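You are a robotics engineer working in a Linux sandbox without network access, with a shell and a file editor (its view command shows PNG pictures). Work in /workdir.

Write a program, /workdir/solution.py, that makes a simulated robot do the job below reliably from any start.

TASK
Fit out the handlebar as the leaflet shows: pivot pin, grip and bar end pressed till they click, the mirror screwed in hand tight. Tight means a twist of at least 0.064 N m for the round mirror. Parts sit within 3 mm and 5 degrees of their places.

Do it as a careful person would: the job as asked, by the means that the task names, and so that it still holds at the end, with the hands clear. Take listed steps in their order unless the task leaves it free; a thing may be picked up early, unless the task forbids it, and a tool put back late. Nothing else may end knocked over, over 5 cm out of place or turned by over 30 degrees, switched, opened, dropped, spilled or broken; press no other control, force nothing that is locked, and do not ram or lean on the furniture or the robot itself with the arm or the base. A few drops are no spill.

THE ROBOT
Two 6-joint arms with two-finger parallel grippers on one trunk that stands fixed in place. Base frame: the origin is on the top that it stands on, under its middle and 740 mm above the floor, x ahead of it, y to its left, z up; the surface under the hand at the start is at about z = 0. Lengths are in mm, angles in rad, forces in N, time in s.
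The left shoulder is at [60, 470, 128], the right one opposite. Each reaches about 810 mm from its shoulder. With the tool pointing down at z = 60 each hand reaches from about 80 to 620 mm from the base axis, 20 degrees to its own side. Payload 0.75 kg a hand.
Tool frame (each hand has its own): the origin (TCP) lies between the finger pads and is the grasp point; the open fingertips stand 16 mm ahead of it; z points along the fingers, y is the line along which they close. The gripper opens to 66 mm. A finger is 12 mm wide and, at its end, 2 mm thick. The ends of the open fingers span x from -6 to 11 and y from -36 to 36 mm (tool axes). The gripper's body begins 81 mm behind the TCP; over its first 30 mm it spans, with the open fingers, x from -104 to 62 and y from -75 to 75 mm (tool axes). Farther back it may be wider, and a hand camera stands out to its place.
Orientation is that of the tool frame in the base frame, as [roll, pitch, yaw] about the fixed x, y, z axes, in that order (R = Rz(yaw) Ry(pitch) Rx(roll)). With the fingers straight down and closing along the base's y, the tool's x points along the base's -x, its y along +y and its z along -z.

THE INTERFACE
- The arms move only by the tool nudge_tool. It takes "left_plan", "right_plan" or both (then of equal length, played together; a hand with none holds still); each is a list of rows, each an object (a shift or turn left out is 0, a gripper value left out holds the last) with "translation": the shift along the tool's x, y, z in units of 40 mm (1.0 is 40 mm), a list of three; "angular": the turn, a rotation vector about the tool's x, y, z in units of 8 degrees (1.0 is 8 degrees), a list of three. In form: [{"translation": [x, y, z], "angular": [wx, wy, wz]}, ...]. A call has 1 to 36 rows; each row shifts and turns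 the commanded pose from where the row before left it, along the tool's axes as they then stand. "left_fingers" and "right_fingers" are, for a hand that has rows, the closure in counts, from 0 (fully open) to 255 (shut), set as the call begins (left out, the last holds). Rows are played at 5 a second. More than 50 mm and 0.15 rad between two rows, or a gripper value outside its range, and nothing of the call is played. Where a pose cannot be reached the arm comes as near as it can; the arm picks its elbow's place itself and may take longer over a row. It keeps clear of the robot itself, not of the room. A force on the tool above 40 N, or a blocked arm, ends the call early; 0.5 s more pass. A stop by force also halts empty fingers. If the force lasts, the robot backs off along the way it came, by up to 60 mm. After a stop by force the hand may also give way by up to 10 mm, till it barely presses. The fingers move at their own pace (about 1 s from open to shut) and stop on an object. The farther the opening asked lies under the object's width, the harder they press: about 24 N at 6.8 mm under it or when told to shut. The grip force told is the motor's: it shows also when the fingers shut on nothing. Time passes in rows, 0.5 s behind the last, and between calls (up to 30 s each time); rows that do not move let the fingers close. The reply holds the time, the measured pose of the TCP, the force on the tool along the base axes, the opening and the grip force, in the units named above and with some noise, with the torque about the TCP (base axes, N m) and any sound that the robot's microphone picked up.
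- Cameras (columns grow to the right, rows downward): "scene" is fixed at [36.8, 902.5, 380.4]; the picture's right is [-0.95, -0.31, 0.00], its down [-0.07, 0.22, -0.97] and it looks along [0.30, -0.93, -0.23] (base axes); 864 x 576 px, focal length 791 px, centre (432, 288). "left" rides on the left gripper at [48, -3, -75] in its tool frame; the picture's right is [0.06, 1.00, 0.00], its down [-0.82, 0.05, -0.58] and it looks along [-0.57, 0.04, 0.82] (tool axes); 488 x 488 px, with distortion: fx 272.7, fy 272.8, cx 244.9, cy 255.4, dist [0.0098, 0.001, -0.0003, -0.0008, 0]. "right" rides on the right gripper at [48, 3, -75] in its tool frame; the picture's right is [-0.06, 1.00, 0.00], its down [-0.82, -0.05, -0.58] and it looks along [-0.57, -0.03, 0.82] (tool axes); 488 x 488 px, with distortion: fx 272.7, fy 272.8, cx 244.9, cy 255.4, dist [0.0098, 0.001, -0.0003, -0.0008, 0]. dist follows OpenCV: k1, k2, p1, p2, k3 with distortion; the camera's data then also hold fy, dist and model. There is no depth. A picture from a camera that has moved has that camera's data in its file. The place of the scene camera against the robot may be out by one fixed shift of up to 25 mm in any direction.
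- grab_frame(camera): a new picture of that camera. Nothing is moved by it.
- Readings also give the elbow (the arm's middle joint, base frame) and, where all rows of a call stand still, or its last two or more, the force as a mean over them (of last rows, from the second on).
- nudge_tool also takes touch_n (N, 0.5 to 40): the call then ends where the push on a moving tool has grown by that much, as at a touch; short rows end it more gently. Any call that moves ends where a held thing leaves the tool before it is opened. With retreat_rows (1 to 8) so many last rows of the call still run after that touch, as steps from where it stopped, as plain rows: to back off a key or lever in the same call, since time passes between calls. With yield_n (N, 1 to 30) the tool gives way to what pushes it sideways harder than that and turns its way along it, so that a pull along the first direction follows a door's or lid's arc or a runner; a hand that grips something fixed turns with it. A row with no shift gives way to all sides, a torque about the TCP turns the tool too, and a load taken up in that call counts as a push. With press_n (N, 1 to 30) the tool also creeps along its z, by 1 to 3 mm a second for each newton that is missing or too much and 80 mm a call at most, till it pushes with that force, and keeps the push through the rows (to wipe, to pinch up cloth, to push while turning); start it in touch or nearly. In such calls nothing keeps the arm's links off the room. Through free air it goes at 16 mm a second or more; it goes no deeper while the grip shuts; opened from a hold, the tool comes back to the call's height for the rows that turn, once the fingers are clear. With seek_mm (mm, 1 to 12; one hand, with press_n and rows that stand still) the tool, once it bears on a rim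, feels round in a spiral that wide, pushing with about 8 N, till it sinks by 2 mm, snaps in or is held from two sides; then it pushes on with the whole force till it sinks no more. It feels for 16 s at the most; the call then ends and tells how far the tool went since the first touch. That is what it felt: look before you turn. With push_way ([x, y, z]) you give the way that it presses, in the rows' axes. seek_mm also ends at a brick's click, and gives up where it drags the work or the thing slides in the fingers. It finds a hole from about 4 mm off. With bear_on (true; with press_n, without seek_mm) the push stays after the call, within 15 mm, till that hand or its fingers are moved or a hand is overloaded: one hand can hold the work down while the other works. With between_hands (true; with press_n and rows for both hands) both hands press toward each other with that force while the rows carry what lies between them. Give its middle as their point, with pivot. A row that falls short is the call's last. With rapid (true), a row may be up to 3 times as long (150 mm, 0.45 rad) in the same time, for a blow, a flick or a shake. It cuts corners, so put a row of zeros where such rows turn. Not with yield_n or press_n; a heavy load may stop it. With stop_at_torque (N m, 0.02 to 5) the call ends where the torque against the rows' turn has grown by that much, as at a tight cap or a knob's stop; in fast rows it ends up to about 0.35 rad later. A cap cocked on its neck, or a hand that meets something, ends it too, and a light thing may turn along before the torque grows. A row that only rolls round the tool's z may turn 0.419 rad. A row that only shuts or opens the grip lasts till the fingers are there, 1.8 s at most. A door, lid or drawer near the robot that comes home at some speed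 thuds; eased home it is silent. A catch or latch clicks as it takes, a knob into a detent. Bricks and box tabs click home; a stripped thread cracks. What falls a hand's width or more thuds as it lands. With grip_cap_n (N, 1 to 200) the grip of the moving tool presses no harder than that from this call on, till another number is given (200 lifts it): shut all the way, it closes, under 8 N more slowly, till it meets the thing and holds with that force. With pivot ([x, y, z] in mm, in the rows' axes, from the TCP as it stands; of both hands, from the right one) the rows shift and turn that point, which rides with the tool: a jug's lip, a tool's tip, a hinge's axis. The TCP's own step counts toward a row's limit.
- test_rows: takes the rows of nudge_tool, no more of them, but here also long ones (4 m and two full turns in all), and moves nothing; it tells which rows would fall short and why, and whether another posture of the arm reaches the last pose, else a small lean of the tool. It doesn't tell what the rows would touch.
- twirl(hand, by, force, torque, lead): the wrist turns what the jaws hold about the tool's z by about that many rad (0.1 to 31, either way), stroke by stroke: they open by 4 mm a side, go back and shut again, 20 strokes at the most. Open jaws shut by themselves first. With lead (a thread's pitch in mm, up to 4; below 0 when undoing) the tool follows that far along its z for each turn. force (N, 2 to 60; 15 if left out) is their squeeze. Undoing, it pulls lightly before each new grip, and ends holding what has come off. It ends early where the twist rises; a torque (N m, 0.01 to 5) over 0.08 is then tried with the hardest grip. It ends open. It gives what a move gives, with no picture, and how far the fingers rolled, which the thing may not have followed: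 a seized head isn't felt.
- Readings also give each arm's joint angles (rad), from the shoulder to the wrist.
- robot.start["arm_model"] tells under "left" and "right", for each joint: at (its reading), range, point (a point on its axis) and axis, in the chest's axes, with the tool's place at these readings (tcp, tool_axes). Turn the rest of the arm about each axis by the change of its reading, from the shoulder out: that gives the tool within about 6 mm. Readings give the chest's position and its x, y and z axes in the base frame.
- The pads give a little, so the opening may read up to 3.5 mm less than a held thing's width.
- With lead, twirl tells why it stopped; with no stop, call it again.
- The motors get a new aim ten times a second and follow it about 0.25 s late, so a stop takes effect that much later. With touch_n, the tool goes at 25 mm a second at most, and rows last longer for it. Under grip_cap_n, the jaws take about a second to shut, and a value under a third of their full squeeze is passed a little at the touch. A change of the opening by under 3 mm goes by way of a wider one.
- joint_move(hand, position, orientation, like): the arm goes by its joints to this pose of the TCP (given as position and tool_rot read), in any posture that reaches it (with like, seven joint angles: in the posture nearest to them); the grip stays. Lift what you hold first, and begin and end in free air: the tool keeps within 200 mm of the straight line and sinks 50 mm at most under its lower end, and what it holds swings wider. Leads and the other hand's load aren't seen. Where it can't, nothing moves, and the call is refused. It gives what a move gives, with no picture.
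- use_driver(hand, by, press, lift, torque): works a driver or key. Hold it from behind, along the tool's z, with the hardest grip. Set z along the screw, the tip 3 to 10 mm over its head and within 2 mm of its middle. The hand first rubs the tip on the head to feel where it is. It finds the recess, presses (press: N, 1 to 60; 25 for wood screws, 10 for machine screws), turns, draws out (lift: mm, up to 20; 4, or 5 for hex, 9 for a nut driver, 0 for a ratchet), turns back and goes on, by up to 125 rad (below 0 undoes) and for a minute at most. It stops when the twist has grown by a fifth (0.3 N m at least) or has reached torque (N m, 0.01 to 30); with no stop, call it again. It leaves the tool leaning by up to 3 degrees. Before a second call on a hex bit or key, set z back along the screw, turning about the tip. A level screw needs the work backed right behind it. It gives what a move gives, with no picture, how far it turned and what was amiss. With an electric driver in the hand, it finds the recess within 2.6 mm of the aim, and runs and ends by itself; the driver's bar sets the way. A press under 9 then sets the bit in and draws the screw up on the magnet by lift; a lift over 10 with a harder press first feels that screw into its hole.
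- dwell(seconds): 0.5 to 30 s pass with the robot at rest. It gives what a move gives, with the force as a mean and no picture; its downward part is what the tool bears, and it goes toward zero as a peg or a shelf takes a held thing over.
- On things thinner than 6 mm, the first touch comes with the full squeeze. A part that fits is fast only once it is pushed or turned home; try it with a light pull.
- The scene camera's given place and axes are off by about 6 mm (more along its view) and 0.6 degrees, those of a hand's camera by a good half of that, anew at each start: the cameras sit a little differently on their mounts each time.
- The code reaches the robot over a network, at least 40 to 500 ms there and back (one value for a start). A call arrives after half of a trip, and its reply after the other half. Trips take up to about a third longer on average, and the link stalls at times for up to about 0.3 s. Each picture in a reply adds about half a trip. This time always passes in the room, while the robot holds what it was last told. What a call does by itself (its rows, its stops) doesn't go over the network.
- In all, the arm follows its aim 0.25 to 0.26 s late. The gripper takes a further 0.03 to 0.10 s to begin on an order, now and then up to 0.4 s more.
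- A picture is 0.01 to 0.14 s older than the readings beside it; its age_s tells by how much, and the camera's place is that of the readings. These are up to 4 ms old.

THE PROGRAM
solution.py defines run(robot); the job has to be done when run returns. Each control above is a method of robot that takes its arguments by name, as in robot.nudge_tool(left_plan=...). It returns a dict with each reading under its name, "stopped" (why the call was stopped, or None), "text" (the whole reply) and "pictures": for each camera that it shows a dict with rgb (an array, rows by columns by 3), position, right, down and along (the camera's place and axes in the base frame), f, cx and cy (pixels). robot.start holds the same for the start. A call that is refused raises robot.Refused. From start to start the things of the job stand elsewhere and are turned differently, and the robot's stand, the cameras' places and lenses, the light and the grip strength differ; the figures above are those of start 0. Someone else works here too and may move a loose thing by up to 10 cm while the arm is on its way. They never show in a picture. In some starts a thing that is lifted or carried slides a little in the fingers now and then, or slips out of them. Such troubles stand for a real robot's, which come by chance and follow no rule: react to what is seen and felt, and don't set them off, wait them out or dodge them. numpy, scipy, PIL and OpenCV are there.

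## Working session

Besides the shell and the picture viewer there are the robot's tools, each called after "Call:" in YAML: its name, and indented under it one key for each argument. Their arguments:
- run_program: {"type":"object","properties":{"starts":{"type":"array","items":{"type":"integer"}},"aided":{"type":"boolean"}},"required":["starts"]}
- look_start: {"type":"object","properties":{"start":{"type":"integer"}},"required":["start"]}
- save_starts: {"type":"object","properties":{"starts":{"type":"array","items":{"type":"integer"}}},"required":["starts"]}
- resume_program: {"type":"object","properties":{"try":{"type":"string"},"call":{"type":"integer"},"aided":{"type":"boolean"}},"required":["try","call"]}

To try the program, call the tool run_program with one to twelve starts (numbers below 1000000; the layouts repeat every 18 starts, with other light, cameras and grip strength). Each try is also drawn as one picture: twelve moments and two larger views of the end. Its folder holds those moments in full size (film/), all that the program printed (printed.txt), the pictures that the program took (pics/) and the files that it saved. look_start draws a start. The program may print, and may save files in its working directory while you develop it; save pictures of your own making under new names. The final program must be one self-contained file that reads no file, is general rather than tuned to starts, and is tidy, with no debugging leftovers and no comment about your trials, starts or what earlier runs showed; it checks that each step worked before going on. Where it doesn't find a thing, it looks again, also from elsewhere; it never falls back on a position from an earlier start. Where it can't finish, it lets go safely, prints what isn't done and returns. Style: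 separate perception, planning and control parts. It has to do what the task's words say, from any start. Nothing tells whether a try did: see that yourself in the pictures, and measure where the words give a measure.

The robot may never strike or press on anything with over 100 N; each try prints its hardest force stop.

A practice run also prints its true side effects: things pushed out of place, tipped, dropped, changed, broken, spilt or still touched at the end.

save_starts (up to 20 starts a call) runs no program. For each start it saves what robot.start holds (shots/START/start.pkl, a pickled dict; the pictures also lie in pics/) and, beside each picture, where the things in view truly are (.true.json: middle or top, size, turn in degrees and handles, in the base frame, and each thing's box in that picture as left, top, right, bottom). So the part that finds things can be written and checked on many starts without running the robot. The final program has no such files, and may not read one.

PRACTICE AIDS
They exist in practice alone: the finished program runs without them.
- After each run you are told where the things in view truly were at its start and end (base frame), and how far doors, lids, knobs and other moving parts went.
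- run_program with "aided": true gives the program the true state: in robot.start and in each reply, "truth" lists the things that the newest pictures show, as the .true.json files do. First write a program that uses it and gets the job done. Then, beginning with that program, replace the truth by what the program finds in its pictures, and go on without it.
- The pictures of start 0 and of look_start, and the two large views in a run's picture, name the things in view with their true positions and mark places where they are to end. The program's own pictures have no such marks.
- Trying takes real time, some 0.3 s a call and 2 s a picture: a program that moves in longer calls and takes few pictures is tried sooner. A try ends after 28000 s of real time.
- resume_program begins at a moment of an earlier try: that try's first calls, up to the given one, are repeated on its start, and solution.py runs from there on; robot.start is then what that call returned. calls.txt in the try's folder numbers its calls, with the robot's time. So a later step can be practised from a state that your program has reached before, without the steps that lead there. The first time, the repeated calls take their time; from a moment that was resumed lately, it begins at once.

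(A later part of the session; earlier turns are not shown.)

```bash
cd /workdir; cat src/d_world.py src/e_detect.py
```

```text
# ======================================================================================
# Perception: one Kalman filter for the poses of all things and the errors of both arms
# ======================================================================================

STANDING = (0.05, 0.02)     # height (mm) and tilt (degrees) of what stands flat on the table
GOOD_SUPPORT, CLEAR_SUPPORT = 0.5, 0.68
LEAST_SAMPLES = 14


def flat_spread(across, yaw_deg):
    return spread([across, across, STANDING[0]], [STANDING[1], STANDING[1], yaw_deg])


def reading_pose(reply, side):
    return pose(reply[side + "_position"], Rotation.from_euler("xyz", reply[side + "_tool_rot"]).as_matrix())


class Body:
    """A thing whose pose is estimated: in the base frame, on another body or in a hand."""

    def __init__(self, kind, cells):
        self.kind, self.cells = kind, cells
        self.parent = self.local = None

    @property
    def known(self):
        return self.local is not None

    @property
    def pose(self):
        return self.local if self.parent is None else self.parent.pose @ self.local

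    def sensitivity(self, size):
        """How the pose, in its own axes, follows the filter's state."""
        rows = np.zeros((6, size)) if self.parent is None else carrier(self.local) @ self.parent.sensitivity(size)
        rows[:, self.cells] += np.eye(6)
        return rows

    def correct(self, change):
        if self.known:
            self.local = self.local @ step_pose(change[self.cells])


class Arm:
    """An arm's readings, and a linear model of where its tool truly is.

    The last six terms are what the model leaves over near the posture of the latest picture.
    """
    TERMS = 36
    REMAINDER = np.diag([0.9, 0.9, 0.9, 0.004, 0.004, 0.004])
    REMAINDER_RANGE = 0.6

    def __init__(self, side, cells, start):
        self.side, self.cells, self.terms = side, cells, np.zeros(self.TERMS)
        self.anchor = np.zeros(6)
        self.take(start)
        picture = start["pictures"][side]
        axes = Rotation.from_matrix(np.c_[picture["right"], picture["down"], picture["along"]])
        self.mount = inverse(self.reading) @ pose(picture["position"], axes.as_matrix())
        self.mount_support = 0.0
        self.balance = colour_balance(picture)

    def take(self, reply):
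        self.reading = reading_pose(reply, self.side)
        self.joints = solve_joints(self.side, self.reading)
        self.width = reply[self.side + "_gripper_width"]
        self.force = np.array(reply[self.side + "_wrist_force"])
        self.torque = np.array(reply[self.side + "_torque"])
        self._model = self.model(self.reading)

    def nearness(self, joints):
        return np.exp(-np.linalg.norm(joints - self.anchor) / self.REMAINDER_RANGE)

    def model(self, reading):
        """Shift and turn of the tool (base axes) for each term: offsets, sag, gains, mounting."""
        joints, turn, position = solve_joints(self.side, reading), reading[:3, :3], reading[:3, 3]
        motion = jacobian(self.side, joints)
        weight = jacobian(self.side, joints, position - 110 * turn[:, 2])[2]
        travel = joints - (-np.sign(SHOULDERS[self.side][1]), 0.4, 1.2, 0, 1.4, 0)
        return np.hstack([motion * 0.03, motion * weight * 1e-4, motion * travel * 0.02,
                          carrier(pose(position - (300, 0, 100))) * (3, 3, 3, 0.02, 0.02, 0.02),
                          np.kron(np.eye(2), turn) * (1, 1, 1, 0.01, 0.01, 0.01),
                          self.REMAINDER * self.nearness(joints)])

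    @property
    def pose(self):
        error = self._model @ self.terms
        return pose(self.reading[:3, 3] + error[:3], rotation(error[3:]) @ self.reading[:3, :3])

    def reading_for(self, tool):
        """What the arm has to read for its tool to be truly at a pose."""
        reading = tool
        for _ in range(4):
            error = self.model(reading) @ self.terms
            reading = pose(tool[:3, 3] - error[:3], rotation(-error[3:]) @ tool[:3, :3])
        return reading

    def sensitivity(self, size):
        rows = np.zeros((6, size))
        rows[:, self.cells] = np.kron(np.eye(2), self.pose[:3, :3].T) @ self._model
        return rows

    def correct(self, change):
        self.terms = self.terms + change[self.cells]

    def move_anchor(self, covariance):
        """Lets the remainder fade by the way that the arm has come since the last picture."""
        kept = self.nearness(self.joints)
        cells = np.arange(self.cells.stop - 6, self.cells.stop)
        self.terms[-6:] *= kept
        covariance[cells] *= kept
        covariance[:, cells] *= kept
        covariance[cells, cells] += 1 - kept ** 2
        self.anchor = self.joints
        self._model = self.model(self.reading)

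    def find_mount(self, picture):
        """Sets the camera's place on the hand by the outline of the open fingers."""
        view = View(picture, self.mount, balance=self.balance)
        fit = fit_pose(gripper_shape(round(self.width)), view, np.eye(4), spread(3, 0.25))
        if fit.support > self.mount_support + 0.1:
            self.mount, self.mount_support = inverse(fit.pose) @ self.mount, fit.support

    def solids(self):
        return arm_solids(self.side, self.pose, self.width)


class World:
    """Everything that is believed about the room."""

    def __init__(self, start):
        self.arms = {side: Arm(side, slice(i * Arm.TERMS, (i + 1) * Arm.TERMS), start)
                     for i, side in enumerate(SHOULDERS)}
        first = 2 * Arm.TERMS
        kinds = (STUB, LEVER_BOARD, GRIP_BOARD, LEAFLET, STAND) + PARTS
        self.bodies = {kind: Body(kind, slice(first + 6 * i, first + 6 * i + 6)) for i, kind in enumerate(kinds)}
        self.covariance = np.eye(first + 6 * len(kinds))
        self.put(STAND, np.eye(4), flat_spread(1, 1))
        for side, arm in self.arms.items():
            arm.find_mount(start["pictures"][side])

    def __getitem__(self, kind):
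        return self.bodies[kind]

    def put(self, kind, where, covariance, parent=None):
        """Starts a body's estimate anew at a pose in the base frame."""
        body = self[kind]
        body.parent, body.local = parent, where if parent is None else inverse(parent.pose) @ where
        self.covariance[body.cells] = self.covariance[:, body.cells] = 0
        self.covariance[body.cells, body.cells] = covariance

    def forget(self, kind):
        self[kind].parent = self[kind].local = None

    def loosen(self, kind, covariance):
        """Allows for a body having moved."""
        cells = self[kind].cells
        self.covariance[cells, cells] += covariance

    def snapshot(self):
        return self.covariance.copy(), [arm.terms for arm in self.arms.values()], [body.local for body in self.bodies.values()]

    def restore(self, snapshot):
        self.covariance = snapshot[0].copy()
        for arm, terms in zip(self.arms.values(), snapshot[1]):
            arm.terms = terms
        for body, local in zip(self.bodies.values(), snapshot[2]):
            body.local = local

    def solids(self, without=()):
        return [(kind.shape, body.pose) for kind, body in self.bodies.items() if body.known and kind not in without]

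    def view(self, side, picture):
        for arm in self.arms.values():
            arm.move_anchor(self.covariance)
        arm = self.arms[side]
        return self.aim(View(picture, None, balance=arm.balance), side)

    def aim(self, view, side, *without):
        """Gives a view the newest estimate of its camera and of all that may hide a thing."""
        arm = self.arms[side]
        view.camera = arm.pose @ arm.mount
        view.covers = self.solids((*without, STAND)) + arm.solids()[:1] + self.arms[OTHER[side]].solids()
        return view

    def doubt(self, side, kind):
        """How a body's pose, as a camera sees it, follows the state, and its covariance."""
        arm, body, size = self.arms[side], self[kind], len(self.covariance)
        rows = body.sensitivity(size) - carrier(inverse(arm.pose) @ body.pose) @ arm.sensitivity(size)
        middle = shift(*np.mean([piece.centre for piece in kind.shape], axis=0))
        sight = place(inverse(body.pose @ middle), place(arm.pose, arm.mount[:3, 3]))
        blur = spread(0.0005 * np.linalg.norm(sight), 0.08)
        blur[:3, :3] += 0.002 ** 2 * np.outer(sight, sight)
        return rows, rows @ self.covariance @ rows.T + carried(blur, inverse(middle))

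    def observe(self, view, side, kind, start=None):
        """Fits a known body to a view; a fit that the picture bears out updates the filter."""
        rows, expected = self.doubt(side, kind)
        given = kind.shape, self.aim(view, side, kind), self[kind].pose, expected
        fit = best_fit(*given) if start is None else fit_pose(*given, start)
        large = kind not in PARTS
        fit.taken = fit.support >= GOOD_SUPPORT + 0.17 * (large and fit.searched) and fit.count >= (40 if large else LEAST_SAMPLES)
        if fit.taken:
            gain = self.covariance @ rows.T @ np.linalg.inv(expected)
            change = gain @ step_between(self[kind].pose, fit.pose)
            self.covariance -= gain @ (expected - fit.covariance) @ gain.T
            self.covariance = (self.covariance + self.covariance.T) / 2
            for item in (*self.arms.values(), *self.bodies.values()):
                item.correct(change)
        return fit



    def track(self, views, kind, allowances):
        """Refits a part in several views, allowing for no more of a move than they ask for; True if it is seen."""
        before, best = self.snapshot(), None
        for allowance in allowances:
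            self.restore(before)
            self.loosen(kind, allowance)
            fits = [self.observe(view, side, kind) for side, view in views.items()]
            supports = [fit.support for fit in fits if fit.count >= LEAST_SAMPLES]
            if not best or sum(supports) > best[0] + 0.08:
                best = sum(supports), any(fit.taken for fit in fits), self.snapshot()
            if min(supports, default=1) > CLEAR_SUPPORT:
                break
        self.restore(best[2])
        return best[1]
# ======================================================================================
# Perception: finding things whose place is not known
# ======================================================================================

WEAK_MERIT, FAIR_MERIT, SURE_MERIT = 0.33, 0.48, 0.6
BENCH = np.array([[20.0, -600], [650, 600]])
SLABS = [kind.shape[0] for kind in (STUB, LEVER_BOARD, GRIP_BOARD)]        # what a part may lie on


@dataclass(eq=False)
class Rest:
    """A way in which a thing may lie: its pose over a spot on the table, and how loosely that holds."""
    pose: np.ndarray
    level: float                # the height at which most of its outline lies
    height_doubt: float = STANDING[0]
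    tilt_doubt: float = STANDING[1]
    swing: float = np.pi        # how far it may be turned either way; 0 where a turn does not show

    def covariance(self, across, yaw_deg):
        doubts = spread([across, across, self.height_doubt], [self.tilt_doubt, self.tilt_doubt, yaw_deg])
        return carried(doubts, self.pose)


def lying(height, turn=np.eye(4), centre=(0, 0, 0), height_doubt=6.0, tilt_doubt=5.0):
    return Rest(shift(z=height) @ turn @ shift(*-np.array(centre)), height, height_doubt, tilt_doubt)


def upright(height, level, turn=np.eye(4)):
    return Rest(shift(z=height + BOARD_TOP / 2) @ turn, level + BOARD_TOP / 2, BOARD_TOP / 2, 0.5, swing=0)


RESTS = {STUB: [Rest(np.eye(4), 14)], LEVER_BOARD: [Rest(np.eye(4), BOARD_TOP)],
         GRIP_BOARD: [Rest(np.eye(4), BOARD_TOP)], LEAFLET: [Rest(np.eye(4), 5, swing=0.6)],
         LEVER: [lying(15, spin(EX, flip), (73, 14, 0), 8, 9) for flip in (0, np.pi)],
         PIN: [upright(16.5, 29), lying(9, spin(EY, 84 * DEG)), upright(16.5, 8, spin(EX, np.pi))],
         RING: [upright(2.5, 4, spin(EY, -np.pi / 2)), lying(26)],
         TUBE: [lying(23), upright(59.5, 5, spin(EY, -np.pi / 2))],
         GRIP: [lying(27), upright(59, 5, spin(EY, -np.pi / 2))],
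         PLUG: [lying(22), upright(28, 18, spin(EY, np.pi / 2))],
         MIRROR: [lying(11, spin(EX, side * np.pi / 2), (0, 0, 90)) for side in (-1, 1)]}


@functools.lru_cache(maxsize=None)
def appearance(kind):
    """A thing's shape with the parts that belong on it."""
    return kind.shape + [Piece(place(where, piece.points), piece.paint, piece.trust, piece.crease.any())
                         for part, (board, where) in HOLDERS.items() if board is kind for piece in part.shape]


@functools.lru_cache(maxsize=None)
def slices(kind, rest):
    """The outline from above and the paint of each piece that lies near a rest's level, lowest first."""
    if kind is LEAFLET:
        return [(np.array([[0, -210], [40, -210], [40, 210], [0, 210]]), "paper")]
    found = []
    for piece in appearance(kind):
        points = place(rest.pose, piece.points)
        low, high = points[:, 2].min(), points[:, 2].max()
        if piece.paint and low < rest.level + 12 and (high < rest.level + 60 or not rest.swing):
            found.append((high, points[ConvexHull(points[:, :2]).vertices, :2], piece.paint))
    return [entry[1:] for entry in sorted(found, key=lambda entry: entry[0])]


def template(outlines, yaw, scale, half):
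    """Kernels that answer to a top view: one for each paint, and two for its outline."""
    paints = sorted({paint for _, paint in outlines})
    labels = np.zeros((2 * half + 1,) * 2, np.uint8)
    for corners, paint in outlines:
        pixels = corners @ rotation(EZ * yaw)[:2, :2].T / scale + half
        cv2.fillConvexPoly(labels, np.round(pixels * 16).astype(np.int32), paints.index(paint) + 1, shift=4)
    kernels, disc = {}, cv2.getStructuringElement(cv2.MORPH_ELLIPSE, (9, 9))
    for index, paint in enumerate(paints):
        mask = (labels == index + 1).astype(np.float32)
        inner, halo = mask - cv2.erode(mask, disc), cv2.dilate(mask, disc) - mask
        kernels[paint] = inner - halo * inner.sum() / max(halo.sum(), 1)
    total = sum(np.maximum(kernel, 0).sum() for kernel in kernels.values())
    edges = edge_field(cv2.GaussianBlur((labels > 0).astype(np.float32), (0, 0), 0.6), 0.02)
    edges /= np.linalg.norm(edges, axis=2).sum()
    return {paint: kernel / total for paint, kernel in kernels.items()} | {0: edges[..., 0], 1: edges[..., 1]}


def level_maps(view, level, scale, paints, masks):
    """The picture laid out on a level, less what shows the masks: its corner, paint odds and edge field."""
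    eye = view.camera[:3, 3]
    frame = view.on_level(np.array(list(itertools.product((0, 0.5, 1), repeat=2))) * view.size, level)[:, :2]
    low = np.max([frame.min(0), eye[:2] - 1.3 * eye[2], BENCH[0]], axis=0)
    high = np.min([frame.max(0), eye[:2] + 1.3 * eye[2], BENCH[1]], axis=0)
    x, y = np.meshgrid(*(np.arange(a, max(a, b) + 9 * scale, scale) for a, b in zip(low, high)))
    points = np.dstack([x, y, np.full(x.shape, level)])
    pixels, ground = view.pixels(points), eye + (points[1::3, 1::3] - eye) * eye[2] / (eye[2] - level)
    masked = hidden_from(eye, ground.reshape(-1, 3), masks, 2.5).reshape(ground.shape[:2]).astype(np.float32)
    shown = (view.inside(pixels) * (cv2.resize(masked, x.shape[::-1]) < 0.3)).astype(np.float32)
    maps = {paint: (view.sample(view.painted(paint), pixels) - 0.5) * shown for paint in paints}
    edges = edge_field(np.log(view.sample(view.smooth, pixels) + 25), 0.003) * cv2.erode(shown, None)[..., None]
    edges = cv2.GaussianBlur(edges, (0, 0), 1.2)
    return low, maps | {0: edges[..., 0], 1: edges[..., 1]}


def proposals(view, kind, rest, count=4):
    """The best spots (score, flat pose) for a thing that lies in a certain way."""
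    outlines = slices(kind, rest)
    radius = max(np.linalg.norm(corners, axis=1).max() for corners, _ in outlines)
    scale = np.clip(radius / 45, 1.2, 4)
    masks = [([piece for piece in shape if kind not in PARTS or piece not in SLABS], where) for shape, where in view.covers]
    corner, maps = level_maps(view, rest.level, scale, {paint for _, paint in outlines}, masks)
    yaws = np.linspace(-rest.swing, rest.swing, int(0.5 * rest.swing * radius / scale) + 1, endpoint=False)
    half, (rows, columns) = int(radius / scale) + 6, maps[0].shape
    size = [fft.next_fast_len(max(length + half, 2 * half + 1), True) for length in (rows, columns)]
    spectra = {key: fft.rfft2(image, size) for key, image in maps.items()}
    scores = np.array([fft.irfft2(sum(spectra[key] * fft.rfft2(kernel[::-1, ::-1], size)
                                      for key, kernel in template(outlines, yaw, scale, half).items()), size)
                       for yaw in yaws])[:, half:half + rows, half:half + columns]
    found = []
    for _ in range(count):
        turn, row, column = np.unravel_index(scores.argmax(), scores.shape)
        found.append((scores.max(), flat_pose(*corner + scale * np.array([column, row]), yaws[turn])))
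        alike = np.abs(wrap(yaws - yaws[turn])) < 35 * DEG
        scores[alike, max(row - 15, 0):row + 16, max(column - 15, 0):column + 16] = -1
    return found


def likeness(shape, view, where):
    """How far a shape's paints show just inside its outline; each paint counts by the root of its share."""
    edges = outline(shape, where, view)
    if len(edges) < 8:
        return 0.0
    to_camera = inverse(view.camera) @ where
    pixels, normals = edge_normals(view, to_camera, edges)
    inner = pixels + 2 * normals * inward_signs(shape, view, to_camera, edges, pixels, normals)[:, None]
    paints = np.array([piece.paint or "" for piece in shape])[edges.piece]
    odds = [view.sample(view.painted(paint), inner[paints == paint][None])[0] for paint in set(paints) - {""}]
    return np.average([values.mean() for values in odds], weights=[len(values) ** 0.5 for values in odds])


@dataclass
class Sighting:
    merit: float
    view: View
    side: str
    rest: Rest
    spot: np.ndarray
    pose: np.ndarray


def sightings(world, view, side, kind):
    """The places in a view where a thing may be, the most likely first. The world's belief stays as it is."""
    found, arm, shape = [], world.arms[side], appearance(kind)
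    world.aim(view, side, kind, *(part for part in PARTS if world[part].parent is world[kind]))
    bare = copy.copy(view)
    bare.covers = []
    rows = arm.sensitivity(len(world.covariance))
    spots = [(score, spot, rest) for rest in RESTS[kind] for score, spot in proposals(view, kind, rest)]
    spots.sort(key=lambda entry: -entry[0])
    for score, spot, rest in spots[:6]:
        if score < max(0.3, 0.65 * spots[0][0]):
            break
        guess = spot @ rest.pose
        doubt = carried(rows @ world.covariance @ rows.T, inverse(arm.pose) @ guess) + rest.covariance(50, 30)
        pinned = np.linalg.inv(carried(spread([3.5, 3.5, 50], [45, 45, 3]), rest.pose))
        fit = fit_pose(shape, view, guess, np.linalg.inv(np.linalg.inv(doubt) + pinned))
        shown = min(1.5 * fit.count / max(len(outline(shape, fit.pose, bare)), 1), 1)
        merit = fit.support * shown * np.sqrt(likeness(shape, view, fit.pose) * min(score, 1))
        found.append(Sighting(merit, view, side, rest, spot, fit.pose))
    return sorted(found, key=lambda sighting: -sighting.merit)


def adopt(world, kind, sighting):
    """Starts the estimate of a thing at a sighting."""
    rest = sighting.rest
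    world.put(kind, sighting.spot @ rest.pose, rest.covariance(50, 20 if rest.swing else 1))
    world.observe(sighting.view, sighting.side, kind, sighting.pose)
    for part, (board, where) in HOLDERS.items():
        if board is kind and not world[part].known:
            world.put(part, world[kind].pose @ where, spread(1, 0.7), world[kind])


def recognise(world, views, kind):
    """Finds a large thing in wide views, or checks it. Gives the sides whose cameras have seen it."""
    body, seen = world[kind], set()
    if not body.known:
        found = [sighting for side, view in views.items() for sighting in sightings(world, view, side, kind)]
        best = max(found, key=lambda sighting: sighting.merit, default=None)
        if not best or best.merit < SURE_MERIT:
            return seen
        adopt(world, kind, best)
        seen.add(best.side)
    for side in set(views) - seen if kind is not LEAFLET else ():
        fit = world.observe(views[side], side, kind)
        found = sightings(world, views[side], side, kind) if not fit.taken and fit.count > 80 else []
        if found and found[0].merit >= FAIR_MERIT:
            step, expected = step_between(body.pose, found[0].pose), world.doubt(side, kind)[1]
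            if step @ np.linalg.solve(expected + spread(4, 1.5), step) < 30:
                fit = world.observe(views[side], side, kind, found[0].pose)
            elif found[0].merit >= SURE_MERIT:
                adopt(world, kind, found[0])
                fit.taken = True
        if fit.taken:
            seen.add(side)
    return seen
```

```bash
cd /workdir; cat src/f_plan.py
```

```text
# ======================================================================================
# Planning: clearances, paths, grasps and places to look from
# ======================================================================================

FAR = 40.0              # gaps beyond this are all alike
TRANSIT_GAP = 16.0
DOWNWARD = pose(turn=np.diag([-1.0, 1.0, -1.0]))
PAD_X, TIP_Z = 3.5, 16.0
OPEN = 66
HOVER, SPARE = 45.0, 18.0
JOINT_REACH = np.array([450, 450, 400, 200, 200, 130])      # about how far each joint moves the hand, mm / rad
STUB_FRICTION, STUB_LIFT, FRICTION_RADIUS = 17.0, 3.0, 100.0    # N, N for each hand, mm
WORKING_SPOT, WORKING_RANGE = np.array([255, -8, -87 * DEG]), np.array([40, 35, 22 * DEG])


def edge_points(shape, spacing):
    """Points along the edges of a shape, thinned out to about one in each cell of that size."""
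    points = [np.linspace(start, end, int(np.linalg.norm(end - start) / spacing) + 2)
              for piece in shape if piece.paint for start, end in piece.points[piece.ends]]
    points = np.vstack(points)
    return points[np.unique(np.floor(points / spacing), axis=0, return_index=True)[1]]


@functools.lru_cache(maxsize=None)
def hand_balls(width):
    """Balls (x, y, z, radius) that fill out the gripper, with more margin far from the tips."""
    finger = edge_points([piece for piece in gripper_shape(width) if piece.trust][1:], 5.0)
    side = [(*point, 0.04 * (TIP_Z - point[2])) for point in finger]
    side += [(x, width / 2 + 17, -62, 21) for x in (-11, 12)]
    side += [(x, y, -93, 24) for x in (-16, 16) for y in (15, 40, 62)]
    middle = [(48, 0, -86, 23), (-80, 0, -128, 41), (-45, 0, -135, 32), (0, 0, -140, 45), (0, 0, -195, 48)]
    return np.vstack([side, np.array(side) * (1, -1, 1, 1), middle])


@functools.lru_cache(maxsize=None)
def part_points(kind):
    return edge_points(kind.shape, 8.0)


def with_part(balls, kind, in_hand):
    points = place(in_hand, part_points(kind))
    return np.vstack([balls, np.c_[points, np.zeros(len(points))]])


def gaps_to(solids, points, radii):
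    """The gap between each ball and the nearest solid or the table."""
    gaps = np.minimum(points[:, 2] - radii, FAR)
    for shape, where in solids:
        low, high = np.min([piece.low for piece in shape], 0), np.max([piece.high for piece in shape], 0)
        local = place(inverse(where), points)
        near = np.flatnonzero(np.maximum(low - local, local - high).max(axis=1) - radii < gaps)
        local = local[near]
        for piece in shape if len(near) else ():
            bound = np.linalg.norm(local - np.clip(local, piece.low, piece.high), axis=1)
            close = bound - radii[near] < gaps[near]
            if piece.paint and close.any():
                depth, index = piece.depth(local[close]), near[close]
                distance = np.where(depth > 0, np.maximum(depth, bound[close]), depth)
                gaps[index] = np.minimum(gaps[index], distance - radii[index])
    return gaps


def clearances(side, tools, balls, solids):
    """The least gap between an arm and the solids at each of many tool poses."""
    links = posture(side, solve_joints(side, tools))
    hand = balls[:, :3] @ tools[:, :3, :3].transpose(0, 2, 1) + tools[:, None, :3, 3]
    forearm = np.linspace(links.elbow, links.wrist, 7, axis=1)[:, :-1]
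    points = np.concatenate([hand, forearm, links.corner[:, None]], axis=1).reshape(-1, 3)
    radii = np.tile(np.r_[balls[:, 3], np.full(6, 50.0), 35.0], len(tools))
    return gaps_to(solids, points, radii).reshape(len(tools), -1).min(1)


def strain(side, tools):
    """The cost of tool poses that lean far or lie near the joints' limits; infinite beyond them."""
    joints = solve_joints(side, tools)
    room = joint_room(joints)
    lean = np.arccos(np.clip(-tools[..., 2, 2], -1, 1))
    cost = lean ** 2 + 0.15 * joints[..., 3] ** 2 + 0.01 * joints[..., 5] ** 2 + 4 * np.maximum(0.25 - room, 0)
    return np.where(room > 0, cost, np.inf)


def choose(side, options, costs, balls, solids, least=0.5, ample=10.0):
    """The index and the cost of the best option, each a series of tool poses, or None."""
    costs = costs + strain(side, options).max(axis=1)
    order = np.argsort(costs)[:np.isfinite(costs).sum()]
    best = None
    for first in range(0, len(order), 16):
        batch = order[first:first + 16]
        if best and costs[batch[0]] >= best[1]:
            break
        gaps = clearances(side, options[batch].reshape(-1, 4, 4), balls, solids).reshape(len(batch), -1).min(1)
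        totals = np.where(gaps >= least, costs[batch] + np.maximum(1 - gaps / ample, 0) ** 2, np.inf)
        if np.isfinite(totals.min()) and (not best or totals.min() < best[1]):
            best = batch[totals.argmin()], totals.min()
    return best


def distance_between(first, second):
    step = step_between(first, second)
    return np.linalg.norm(step[:3]) + 150 * np.linalg.norm(step[3:])


def straight_path(start, goal, spacing=12.0):
    count = int(distance_between(start, goal) / spacing) + 1
    return np.array([blend(start, goal, share) for share in np.arange(1, count + 1) / count])


def joint_path(side, corners, spacing=15.0):
    """Tool poses along straight lines between sets of joint angles, without the first."""
    lines = [np.linspace(first, last, int(np.linalg.norm((last - first) * JOINT_REACH) / spacing) + 2)[1:]
             for first, last in zip(corners, corners[1:])]
    return posture(side, np.vstack(lines)).tool


def escape(side, tool, gaps_at):
    """Joint angles that lead step by step up and away from whatever is near, and the gap at each."""
    random, way = np.random.default_rng(0), [solve_joints(side, tool)]
    gaps = [gaps_at(tool[None])[0]]
    for stride in (12, 16, 22, 30, 35, 40):
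        tool = posture(side, way[-1]).tool
        steps = np.vstack([solve_joints(side, np.array([shift(z=stride) @ tool, tool @ shift(z=-stride)])) - way[-1],
                           random.normal(size=(24, 6)) * stride / 2 / JOINT_REACH])
        halfway, tools = (posture(side, way[-1] + share * steps).tool for share in (0.5, 1))
        room, reached = joint_room(way[-1] + steps), gaps_at(tools)
        merit = reached + 0.4 * tools[:, 2, 3] + 100 * np.minimum(room, 0.1) + 3 * (np.arange(len(steps)) < 2)
        merit[np.minimum(gaps_at(halfway), reached) < min(gaps[-1], TRANSIT_GAP) - 1] = -np.inf
        merit[(room < min(joint_room(way[-1]), 0)) | (np.abs(steps).max(axis=1) > 0.5)] = -np.inf
        if np.isfinite(merit.max()):
            way.append(way[-1] + steps[merit.argmax()])
            gaps.append(reached[merit.argmax()])
    return np.array(way), np.array(gaps)


def plan_path(side, start, goal, balls, solids):
    """A free path as a list of tool poses: straight if that will do, else up, over and down; or None."""
    def gaps_at(tools):
        return clearances(side, tools, balls, solids)

    def free(path, gap):
        return all(gaps_at(path[i::4]).min() >= gap for i in range(min(4, len(path))))

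    least = gaps_at(np.array([start, goal]))
    if least[1] < min(least[0], 0) - 3:
        return None
    if distance_between(start, goal) < 90:
        path = straight_path(start, goal)
        if joint_room(solve_joints(side, path)).min() > -0.12 and free(path, min(*least, 8) - 1):
            return list(path)
    (out, out_gaps), (back, back_gaps) = (escape(side, end, gaps_at) for end in (start, goal))
    random = np.random.default_rng(0)
    bows = [(0, -0.3 * k, -0.1 * k, 0, 0, 0) for k in range(3)]
    wild = list(random.normal((0, -0.4, 0, 0, 0, 0), (0.4, 0.3, 0.3, 0.3, 0.3, 0.5), (25, 6)))
    for wanted, bow in [(26, bow) for bow in bows] + [(TRANSIT_GAP - 3, bow) for bow in bows + wild]:
        gap = min(wanted, out_gaps.max(), back_gaps.max())
        exits = (np.flatnonzero(gaps >= gap)[::-1][::2] for gaps in (out_gaps, back_gaps))
        for first, last in sorted(itertools.product(*exits), key=sum):
            via = np.clip((out[first] + back[last]) / 2 + bow, JOINT_LOW, JOINT_HIGH)
            if free(joint_path(side, [out[first], via, back[last]]), gap - 2):
                return [*joint_path(side, [*out[:first + 1], via, *back[last::-1]])[:-1], goal]
    return None


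@dataclass
class Hold:
    """A way to hold a part: the tool's pose in the part's frame, and the opening on the way in."""
    tool: np.ndarray
    cost: float
    width: float
    opening: float


def pinch(point, turn, overlap, pad=PAD_X):
    """The tool pose whose pads meet at a point, with the fingertips reaching some way past it."""
    return shift(*point) @ turn @ shift(-pad, 0, overlap - TIP_Z)


def pinches(points, overlap, width, tilts, best_tilt, flip_cost, turn=DOWNWARD, pad=PAD_X):
    """Holds at points, with the wrist tilted toward the part's +x; unflipped, the camera is there too."""
    return [Hold(pinch(point, spin(EY, tilt * DEG) @ turn @ spin(EZ, np.pi * (1 - flip)), overlap, pad),
                 0.15 * rank + ((tilt - best_tilt) / 40) ** 2 + flip * min(flip_cost, 9), width, min(width + SPARE, OPEN))
            for rank, point in enumerate(points) for tilt in tilts for flip in range(1 + (flip_cost < np.inf))]


def holds(kind):
    if kind is LEVER:
        points = [(62, 25.1, 0), (78, 25.3, 0), (98, 24.5, 0), (124, 26, 0)]
        return [replace(hold, cost=hold.cost + 0.15 * (4 - overlap))
                for overlap in (4, 2) for hold in pinches(points, overlap, 8.5, (-30, -18, -9, 0, 9, 18, 30), 0, 0)]
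    if kind is PIN:
        return pinches([(0, 0, 12.2)], 3.2, 12.8, (-55, -45, -30, -15, 0, 15, 30, 45, 55), 15, np.inf)
    if kind is RING:
        return pinches([(0, 0, 0)], 5, 36, (-30, -15, 0, 12, 24, 36, 50, 65), 24, 1.5, pad=2)
    if kind is TUBE:
        return pinches([(5, 0, 0), (-10, 0, 0), (18, 0, 0)], 7, 27, (-30, -15, 0, 15, 30), 10, 1)
    if kind is GRIP:
        return pinches([(5, 0, 0), (-10, 0, 0), (18, 0, 0)], 8, 34.2, (-30, -15, 0, 15, 30), 10, 1)
    if kind is PLUG:
        return pinches([(15, 0, 0)], 5.5, 30.8, (-30, -15, 0, 15, 30, 45, 60), 15, 1)
    return pinches([(0, 1.2, MIRROR_HEAD)], 10, 19.4, (0,), 0, 0, pad=0)


def rolls(kind, count):
    """Turns of a part about its axis."""
    return np.array([spin(kind.axis, angle) for angle in np.arange(count) * 2 * np.pi / count])


def vantages(target, distances, lowest):
    """Camera poses all round a point: for each place, many ways to turn the camera roughly toward it."""
    distance, height, bearing = np.array(list(itertools.product(distances, range(lowest, 90, 11), range(0, 360, 18)))).T
    upright = Rotation.from_euler("ZX", np.c_[bearing, -90 - height], degrees=True).as_matrix()
    angles = np.random.default_rng(0).uniform((-180, -30, -22), (180, -2, 22), (40 * len(upright), 3))
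    cameras = np.tile(np.eye(4), (len(upright), 40, 1, 1))
    cameras[..., :3, :3] = upright[:, None] @ Rotation.from_euler("ZXY", angles, degrees=True).as_matrix().reshape(-1, 40, 3, 3)
    cameras[..., :3, 3] = (target - distance[:, None] * upright[..., 2])[:, None]
    return cameras.reshape(-1, 4, 4)


def framing_cost(cameras, points):
    """The cost of points that lie off the middle of the picture, outside it or behind the open fingers."""
    local = (points - cameras[:, None, :3, 3]) @ cameras[:, :3, :3]
    u, v = np.abs(local[..., 0] / local[..., 2]), local[..., 1] / local[..., 2]
    lost = (u > 0.75) | (np.abs(v) > 0.78) | (v > -0.28) & (u > 0.28)
    return 3 * lost.mean(axis=1) + 2 * (u.mean(axis=1) ** 2 + (v.mean(axis=1) + 0.28) ** 2)


def plan_vantage(arm, points, distances, solids, covers, height=55, unlike=()):
    """A tool pose from which the camera sees the points, from about that height and from a new side."""
    target = points.mean(axis=0)
    cameras = vantages(target, distances, min(height, 25) - 10)
    cameras = cameras[np.isfinite(strain(arm.side, cameras @ inverse(arm.mount)))]
    eyes, tools = cameras[:, :3, 3], cameras @ inverse(arm.mount)
    ranges = np.linalg.norm(eyes - target, axis=1)
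    ways = (eyes - target) / ranges[:, None]
    costs = ((np.arcsin(ways[:, 2]) / DEG - height) / 30) ** 2 + (ranges / distances[0] - 1) * 1.5
    costs += 0.15 * np.abs(solve_joints(arm.side, tools) - arm.joints) @ (1, 1, 1, 0.5, 0.5, 0.5)
    costs += framing_cost(cameras, points) + sum(3 * (ways @ unit(eye - target)) ** 4 for eye in unlike)
    places, index = np.unique(eyes.round(1), axis=0, return_inverse=True)
    costs += 5 * np.array([hidden_from(eye, points, covers).mean() for eye in places])[index.ravel()]
    best = choose(arm.side, tools[:, None], costs, hand_balls(OPEN), solids, TRANSIT_GAP, 30)
    return best and tools[best[0]]


def plan_mating(side, kind, seat, in_hand, distances, width, solids, least=0.5):
    """The roll of a held part that lets it go to its seat from those distances, and the cost."""
    ends = seat @ rolls(kind, 1 if kind is LEVER else 24)
    options = np.stack([ends @ shift(*kind.axis * distance) @ inverse(in_hand) for distance in distances], axis=1)
    best = choose(side, options, np.zeros(len(ends)), hand_balls(round(width)), solids, least, ample=4)
    return best and (ends[best[0]], best[1])


def plan_pick(side, kind, where, seat, distances, solids, seat_solids):
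    """The best hold with which a part can be both taken and fitted, and the part's pose rolled to suit."""
    best = (np.inf, None)
    narrow = [replace(hold, cost=hold.cost + 0.3, opening=hold.width + 9) for hold in holds(kind)]
    for hold in sorted(holds(kind) + narrow, key=lambda hold: hold.cost):
        if hold.cost >= best[0]:
            break
        poses = where @ rolls(kind, 36 if kind.round else 1)
        options = np.stack([poses @ hold.tool @ shift(z=-back) for back in (0, 4, 12, HOVER)], axis=1)
        taken = choose(side, options, np.zeros(len(poses)), hand_balls(round(hold.opening)), solids, -1, 3)
        if taken and hold.cost + taken[1] < best[0]:
            fitted = plan_mating(side, kind, seat, inverse(hold.tool), distances, hold.width + 8, seat_solids)
            if fitted and hold.cost + taken[1] + fitted[1] < best[0]:
                best = hold.cost + taken[1] + fitted[1], (hold, poses[taken[0]])
    return best[1]


def tool_for(kind, target, in_hand, near):
    """The tool pose that puts a held part on a target; a free roll is set to keep the tool as it is."""
    if kind is not LEVER:
        now = (near @ in_hand)[:3, :3]
        target = pose(target[:3, 3], turn_between(now @ kind.axis, target[:3, :3] @ kind.axis) @ now)
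    return target @ inverse(in_hand)


def stub_holds(end):
    """Holds on the stub's post or on its bar, for sliding it over the mat."""
    options = []
    for roll in (0, -18, 18, -36, 36):
        turn = spin(EX, roll * DEG) @ DOWNWARD
        if end == "post":
            found = pinches([(-121, 0, 84)], 4, 39.4, (-40, -25, -10, 5, 20), -15, 0, turn)
        else:
            found = pinches([(55, 0, BAR_Z), (75, 0, BAR_Z)], 18, 22, (-5, 10, 25, 40), 15, 0, turn)
        options += [replace(hold, cost=hold.cost + (roll / (22 if end == "post" else 60)) ** 2) for hold in found]
    return options


def plan_two_holds(path, solids):
    """For each hand a hold with which the two can slide the stub along a path, or None."""
    path, best = np.array(path), (np.inf, None)
    some = path[np.linspace(0, len(path) - 1, 5).round().astype(int)]
    for sides in itertools.permutations(SHOULDERS):
        chosen, total, others = {}, 0, []
        for side, end in zip(sides, ("post", "bar")):
            options = [hold for hold in stub_holds(end) if np.isfinite(strain(side, path @ hold.tool)).all()]
            if not options:
                break
            tools = np.array([[some[0] @ hold.tool @ shift(z=-HOVER), *(some @ hold.tool),
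                               some[-1] @ hold.tool @ shift(z=-HOVER)] for hold in options])
            costs = np.array([hold.cost for hold in options])
            for step, other in enumerate(others):
                costs[clearances(side, tools[:, step], hand_balls(OPEN), other) < 8] = np.inf
            costs[clearances(side, tools[:, 1], hand_balls(OPEN), [(STUB.shape, some[0])]) < 2] = np.inf
            found = choose(side, tools, costs, hand_balls(OPEN), solids, 8, 25)
            if not found:
                break
            chosen[side], total = options[found[0]], total + found[1]
            others = [arm_solids(side, tool, OPEN) for tool in tools[found[0]]]
        else:
            best = min(best, (total, chosen), key=lambda option: option[0])
    return best[1]


def sliding_forces(step, places):
    """The forces, in the stub's axes, with which hands at two places along it slide it by a step."""
    along, across, twist = STUB_FRICTION * unit((step[0], step[1], step[5] * FRICTION_RADIUS))
    shares = np.linalg.solve([(1, 1), places], (across, twist * FRICTION_RADIUS))
    return [np.array([along / 2, share, STUB_LIFT]) for share in shares]


def ground_points(kind, where):
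    """Points round what a thing has standing in the way of the stub's plate."""
    points = place(where, edge_points(kind.shape if kind in PARTS else kind.shape[:1], 14.0))
    return points[points[:, 2] < (60 if kind in PARTS else 12), :2]


def plate_gaps(spots, points):
    """The gap between the stub's plate at many spots (x, y, yaw) and the nearest of some points."""
    x, y = (points[:, i].astype(np.float32) - spots[..., i, None].astype(np.float32) for i in (0, 1))
    cosine, sine = np.cos(spots[..., 2:], dtype=np.float32), np.sin(spots[..., 2:], dtype=np.float32)
    return np.maximum(np.abs(x * cosine + y * sine) - 140, np.abs(y * cosine - x * sine) - 60).min(axis=-1, initial=60)


def awkwardness(spots):
    """The cost of spots for the stub: off the working spot, or with the boss or the lever far from the left arm."""
    miss = spots - WORKING_SPOT
    miss[:, 2] = wrap(miss[:, 2])
    cost = np.sum((miss / WORKING_RANGE) ** 2, axis=1)
    for point, reach in ((BOSS, 465), ((-10, 61, 0), 545)):
        away = spots[:, :2] + (turns_about(2, spots[:, 2]) @ point - SHOULDERS["left"])[:, :2]
        cost += (np.maximum(np.linalg.norm(away, axis=1) - reach, 0) / 10) ** 2
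    return cost


def plan_slide(start, fixed, loose):
    """A path of spots for the stub to the working spot, clear of fixed and of loose points."""
    def paths(ways):
        corners = np.concatenate([np.broadcast_to(start, (len(ways), 1, 3)), ways], axis=1)
        return np.concatenate([np.linspace(corners[:, i], corners[:, i + 1], 9, axis=1)[:, 1:] for i in range(3)], axis=1)

    def costs(ways):
        spots = paths(ways)
        total = np.linalg.norm(np.diff(spots, axis=1, prepend=spots[:, :1] * 0 + start) * (1, 1, 100), axis=2).sum(1) / 250
        for points, wanted, weight in ((fixed, 25, 10), (loose, 25, 6)):
            gaps = plate_gaps(spots, points)
            allowed = np.minimum(wanted, plate_gaps(start, points) + 4 * np.arange(gaps.shape[1]))
            total += weight * (np.maximum(allowed - gaps, 0).max(axis=1) / wanted) ** 2 + 2 * (1 - gaps[:, -1] / 60) ** 2
        return total + 3 * awkwardness(ways[:, -1])

    random, best = np.random.default_rng(0), (np.inf, None)
    turn = wrap(WORKING_SPOT[2] - start[2])
    for turn in [turn] + [turn - np.sign(turn) * 2 * np.pi] * int(abs(turn) > 1.7):
        elite = np.linspace(start, (*WORKING_SPOT[:2], start[2] + turn), 4)[None, 1:]
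        for scale in (1, 0.7, 0.5, 0.3, 0.2, 0.1, 0.05):
            steps = random.normal(size=(400, 3, 3)) * scale * np.array([(60, 60, 0.5)] * 2 + [WORKING_RANGE / 2])
            ways = np.concatenate([elite, elite[random.integers(len(elite), size=400)] + steps])
            elite = ways[np.argsort(costs(ways))[:10]]
        best = min(best, (costs(elite[:1])[0], paths(elite[:1])[0]), key=lambda option: option[0])
    return np.vstack([start, best[1]])


def plan_lay_down(side, kind, in_hand, width, solids):
    """A tool pose that rests a held part on free mat, or None."""
    resting = [rest.pose for rest in RESTS[kind] if rest.swing or kind is RING]
    resting = np.array([where @ roll for where in resting for roll in rolls(kind, 12 if kind.round else 1)])
    resting[:, 2, 3] -= [place(where, part_points(kind))[:, 2].min() - 1 for where in resting]
    spots = [flat_pose(x, y, yaw) for x in range(130, 500, 60) for y in range(-420, 421, 60) for yaw in np.arange(8) * np.pi / 4]
    tools = (np.array(spots)[:, None] @ resting @ inverse(in_hand)).reshape(-1, 4, 4)
    costs = np.linalg.norm(tools[:, :2, 3] - (300, 0.3 * SHOULDERS[side][1]), axis=1) / 300
    costs[tools[:, 2, 2] > -0.55] = np.inf
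    lifted = [(shape, shift(z=20) @ where) for shape, where in solids]
    tools = tools[np.argsort(costs + strain(side, tools))[:1500]]
    roomy = clearances(side, shift(z=20) @ tools, with_part(hand_balls(round(width) + 14), kind, in_hand), lifted) > 15
    best = roomy.any() and choose(side, tools[roomy, None], np.arange(roomy.sum()) / 500, hand_balls(round(width)), solids, -1, 3)
    return tools[roomy][best[0]] if best else None
```

```bash
cd /workdir; cat src/g_control.py
```

```text
# ======================================================================================
# Control
# ======================================================================================

STIFFNESS = np.array([190.0, 300, 320, 70, 170, 16]) * 1000      # N mm / rad, for each joint
LANDING = 0.002                                                 # scatter of a joint that stick-slips to rest
MAX_ROWS = 36
FULL_GRIP = 200


class Setback(Exception):
    """Something did not go as meant; the step is to be looked at and tried again."""


def dead_band(side, joints):
    """The middle and the half width of the commands, less the reading, at which each joint stays put."""
    links = posture(side, joints)
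    drop = jacobian(side, joints, links.tool[:3, 3] - 110 * links.tool[:3, 2])[2]
    elbow = UPPER_ARM * np.sin(joints[1] + ELBOW_OFFSET)
    upper = np.array([2.6, 1.8 - 0.019 * elbow, 0, 1.9, 3.2, 2.3])
    lower = np.array([-2.6, -25.6 + 0.015 * drop[1] - 0.072 * elbow, -12.7, -1.9, -3.6, -1.4])
    return ((upper + lower) / 2 + drop * (0, 0, 0, 0.083, 0.047, 0)) / 1000, (upper - lower) / 2000


class Hand:
    """Moves one arm's tool to true poses, making up for sag and for the joints' friction."""

    def __init__(self, rig, side):
        self.rig, self.side, self.arm = rig, side, rig.world.arms[side]
        self.command, self.command_known = self.arm.reading, False
        self.lean = np.zeros(6)         # where in its dead band each joint's command stands, -1 to 1
        self.trim = np.zeros(6)

    @property
    def pose(self):
        return self.arm.pose

    def joints_for(self, tool):
        return solve_joints(self.side, self.arm.reading_for(tool))

    def aim(self, joints, force=(0, 0, 0)):
        """The command that brings the joints to these readings and pushes with a force there."""
        middle, half = dead_band(self.side, joints)
        push = jacobian(self.side, joints)[:3].T @ force / STIFFNESS
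        return posture(self.side, joints + middle + self.trim + self.lean * half + push).tool

    def aims_along(self, path, force=(0, 0, 0)):
        aims, before = [], self.arm.joints
        for tool in path:
            joints = self.joints_for(tool)
            self.lean = np.clip(self.lean + (joints - before) / LANDING, -1, 1)
            aims.append(self.aim(joints, force))
            before = joints
        return aims

    def rows(self, aims):
        """Relative rows that lead the command through these poses."""
        rows = []
        for aim in aims:
            step = step_between(self.command, aim)
            count = int(max(np.linalg.norm(step[:3]) / 48, np.linalg.norm(step[3:]) / 0.145)) + 1
            poses = [blend(self.command, aim, i / count) for i in range(count + 1)]
            for step in map(step_between, poses, poses[1:]):
                rows.append({"translation": (step[:3] / 40).tolist(), "angular": (step[3:] / (8 * DEG)).tolist()})
            self.command = aim
        return rows

    def lose_command(self):
        self.command, self.command_known = self.arm.reading, False
        self.lean[:] = 0

    def fix_command(self):
        """Rows are relative, so after a stop the command is set to a known pose again, in free air."""
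        if not self.command_known:
            self.lean[:] = 0
            self.command, self.command_known = self.aim(self.arm.joints), True
            self.rig.call("joint_move", hand=self.side, position=self.command[:3, 3].tolist(),
                          orientation=Rotation.from_matrix(self.command[:3, :3]).as_euler("xyz").tolist(),
                          like=list(self.rig.reply[self.side + "_joint angles"]))

    def rest(self, joints):
        """The command in the middle of the dead band, at which the arm neither creeps nor presses."""
        self.lean[:] = 0
        return self.aim(joints)

    def follow(self, path, pace=32.0, force=None, **options):
        """Runs along true poses, so many mm a row. With a force, it is still pushing at the end."""
        path = paced([self.pose, *path], pace)
        aims = self.aims_along(path, np.zeros(3) if force is None else force)
        aims.append(aims[-1])
        if force is None:
            aims.append(self.rest(self.joints_for(path[-1])))
        self.rig.play({self: aims}, **options)

    def travel(self, path):
        self.trim *= 0.5
        self.fix_command()
        self.follow(path)

    def line(self, goal, pace=12.0, **options):
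        self.follow(straight_path(self.pose, goal, pace / 2), pace, **options)

    def relax(self):
        self.rig.play({self: [self.rest(self.arm.joints)]})

    def settle(self, goal, frame=None, within=0.7, turn=DEG, tries=4):
        """Brings a frame on the tool to its goal in free air, by short pulses of the fewest joints."""
        frame = goal if frame is None else frame
        weights = np.kron(np.eye(2), frame[:3, :3].T) / np.r_[np.ones(3) * within, np.ones(3) * turn][:, None]
        for _ in range(tries):
            wanted = self.joints_for(goal) - self.arm.joints
            point = frame[:3, 3] - goal[:3, 3] + self.arm.reading[:3, 3]
            effect = weights @ jacobian(self.side, self.arm.joints, point)
            if np.abs(effect @ wanted).max() < 1:
                return True
            change = cheapest_change(effect, wanted)
            target = self.arm.joints + change
            self.lean = np.sign(change)
            self.rig.play({self: [self.aim(target)] * 2 + [self.rest(target)]})
            self.trim += np.clip(0.25 * (target - self.arm.joints), -0.001, 0.001) * (change != 0)
        return False

    def grip(self, width, cap=FULL_GRIP):
        counts = int(np.clip(round(255 * (1 - width / OPEN)), 0, 255))
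        self.rig.play({self: [self.command]}, **{self.side + "_fingers": counts}, grip_cap_n=cap)


def cheapest_change(effect, wanted):
    """The joint steps that leave the least error, given that each joint that moves lands with scatter."""
    best, miss = (np.inf, None), effect @ wanted
    for moved in itertools.product((False, True), repeat=6):
        moved, change = np.array(moved), np.zeros(6)
        if moved.any():
            change[moved] = np.linalg.lstsq(effect[:, moved], miss, rcond=None)[0]
            cost = np.sum((effect @ change - miss) ** 2) + LANDING ** 2 * np.sum(effect[:, moved] ** 2)
            best = min(best, (cost, change), key=lambda option: option[0])
    return best[1]


def paced(path, pace):
    """Poses about a pace apart along a path, closer together where it starts and ends."""
    steps = np.array(list(map(step_between, path, path[1:])))
    lengths = np.maximum(np.linalg.norm(steps[:, :3], axis=1), 200 * np.linalg.norm(steps[:, 3:], axis=1)) + 1e-6
    marks = np.cumsum(lengths)
    count = int(marks[-1] / pace) + 1
    shares = np.r_[0.5, np.ones(count - 1), 0.5] if count > 1 else np.ones(1)
    at = np.cumsum(shares) / shares.sum() * marks[-1]
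    index = np.minimum(np.searchsorted(marks, at), len(marks) - 1)
    return [path[i] @ step_pose(steps[i] * (1 - (marks[i] - mark) / lengths[i])) for i, mark in zip(index, at)]


class Rig:
    """The link to the robot. Every reply goes to the world's estimate."""

    def __init__(self, robot):
        self.robot, self.reply = robot, robot.start
        self.world = World(robot.start)
        self.hands = {side: Hand(self, side) for side in SHOULDERS}
        self.clicked = False

    def call(self, control, **arguments):
        try:
            self.reply = getattr(self.robot, control)(**arguments)
        except self.robot.Refused as refusal:
            for hand in self.hands.values():
                hand.lose_command()
            raise Setback(f"the robot refused a move ({refusal})") from refusal
        for arm in self.world.arms.values():
            arm.take(self.reply)
        self.clicked |= "snap" in str(self.reply.get("heard"))
        return self.reply

    def play(self, aims, **options):
        """Leads the commands of one hand or both through their poses."""
        plans = {hand: hand.rows(poses) for hand, poses in aims.items()}
        count = max(map(len, plans.values()))
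        for first in range(0, count, MAX_ROWS):
            rows = {hand.side + "_plan": (plan + [{"translation": [0, 0, 0]}] * count)[first:min(first + MAX_ROWS, count)]
                    for hand, plan in plans.items()}
            reply = self.call("nudge_tool", **rows, **options)
            if reply["stopped"] or "out of reach" in reply["text"]:
                for hand in plans:
                    hand.lose_command()
                raise Setback(f"a move ended early ({reply['stopped'] or 'out of reach'})")

    def pictures(self, *sides):
        """New views, taken with the arms at rest and freshly read."""
        self.call("dwell", seconds=0.5)
        taken = [self.robot.grab_frame(camera=side)["pictures"][side] for side in sides]
        return {side: self.world.view(side, picture) for side, picture in zip(sides, taken)}
```

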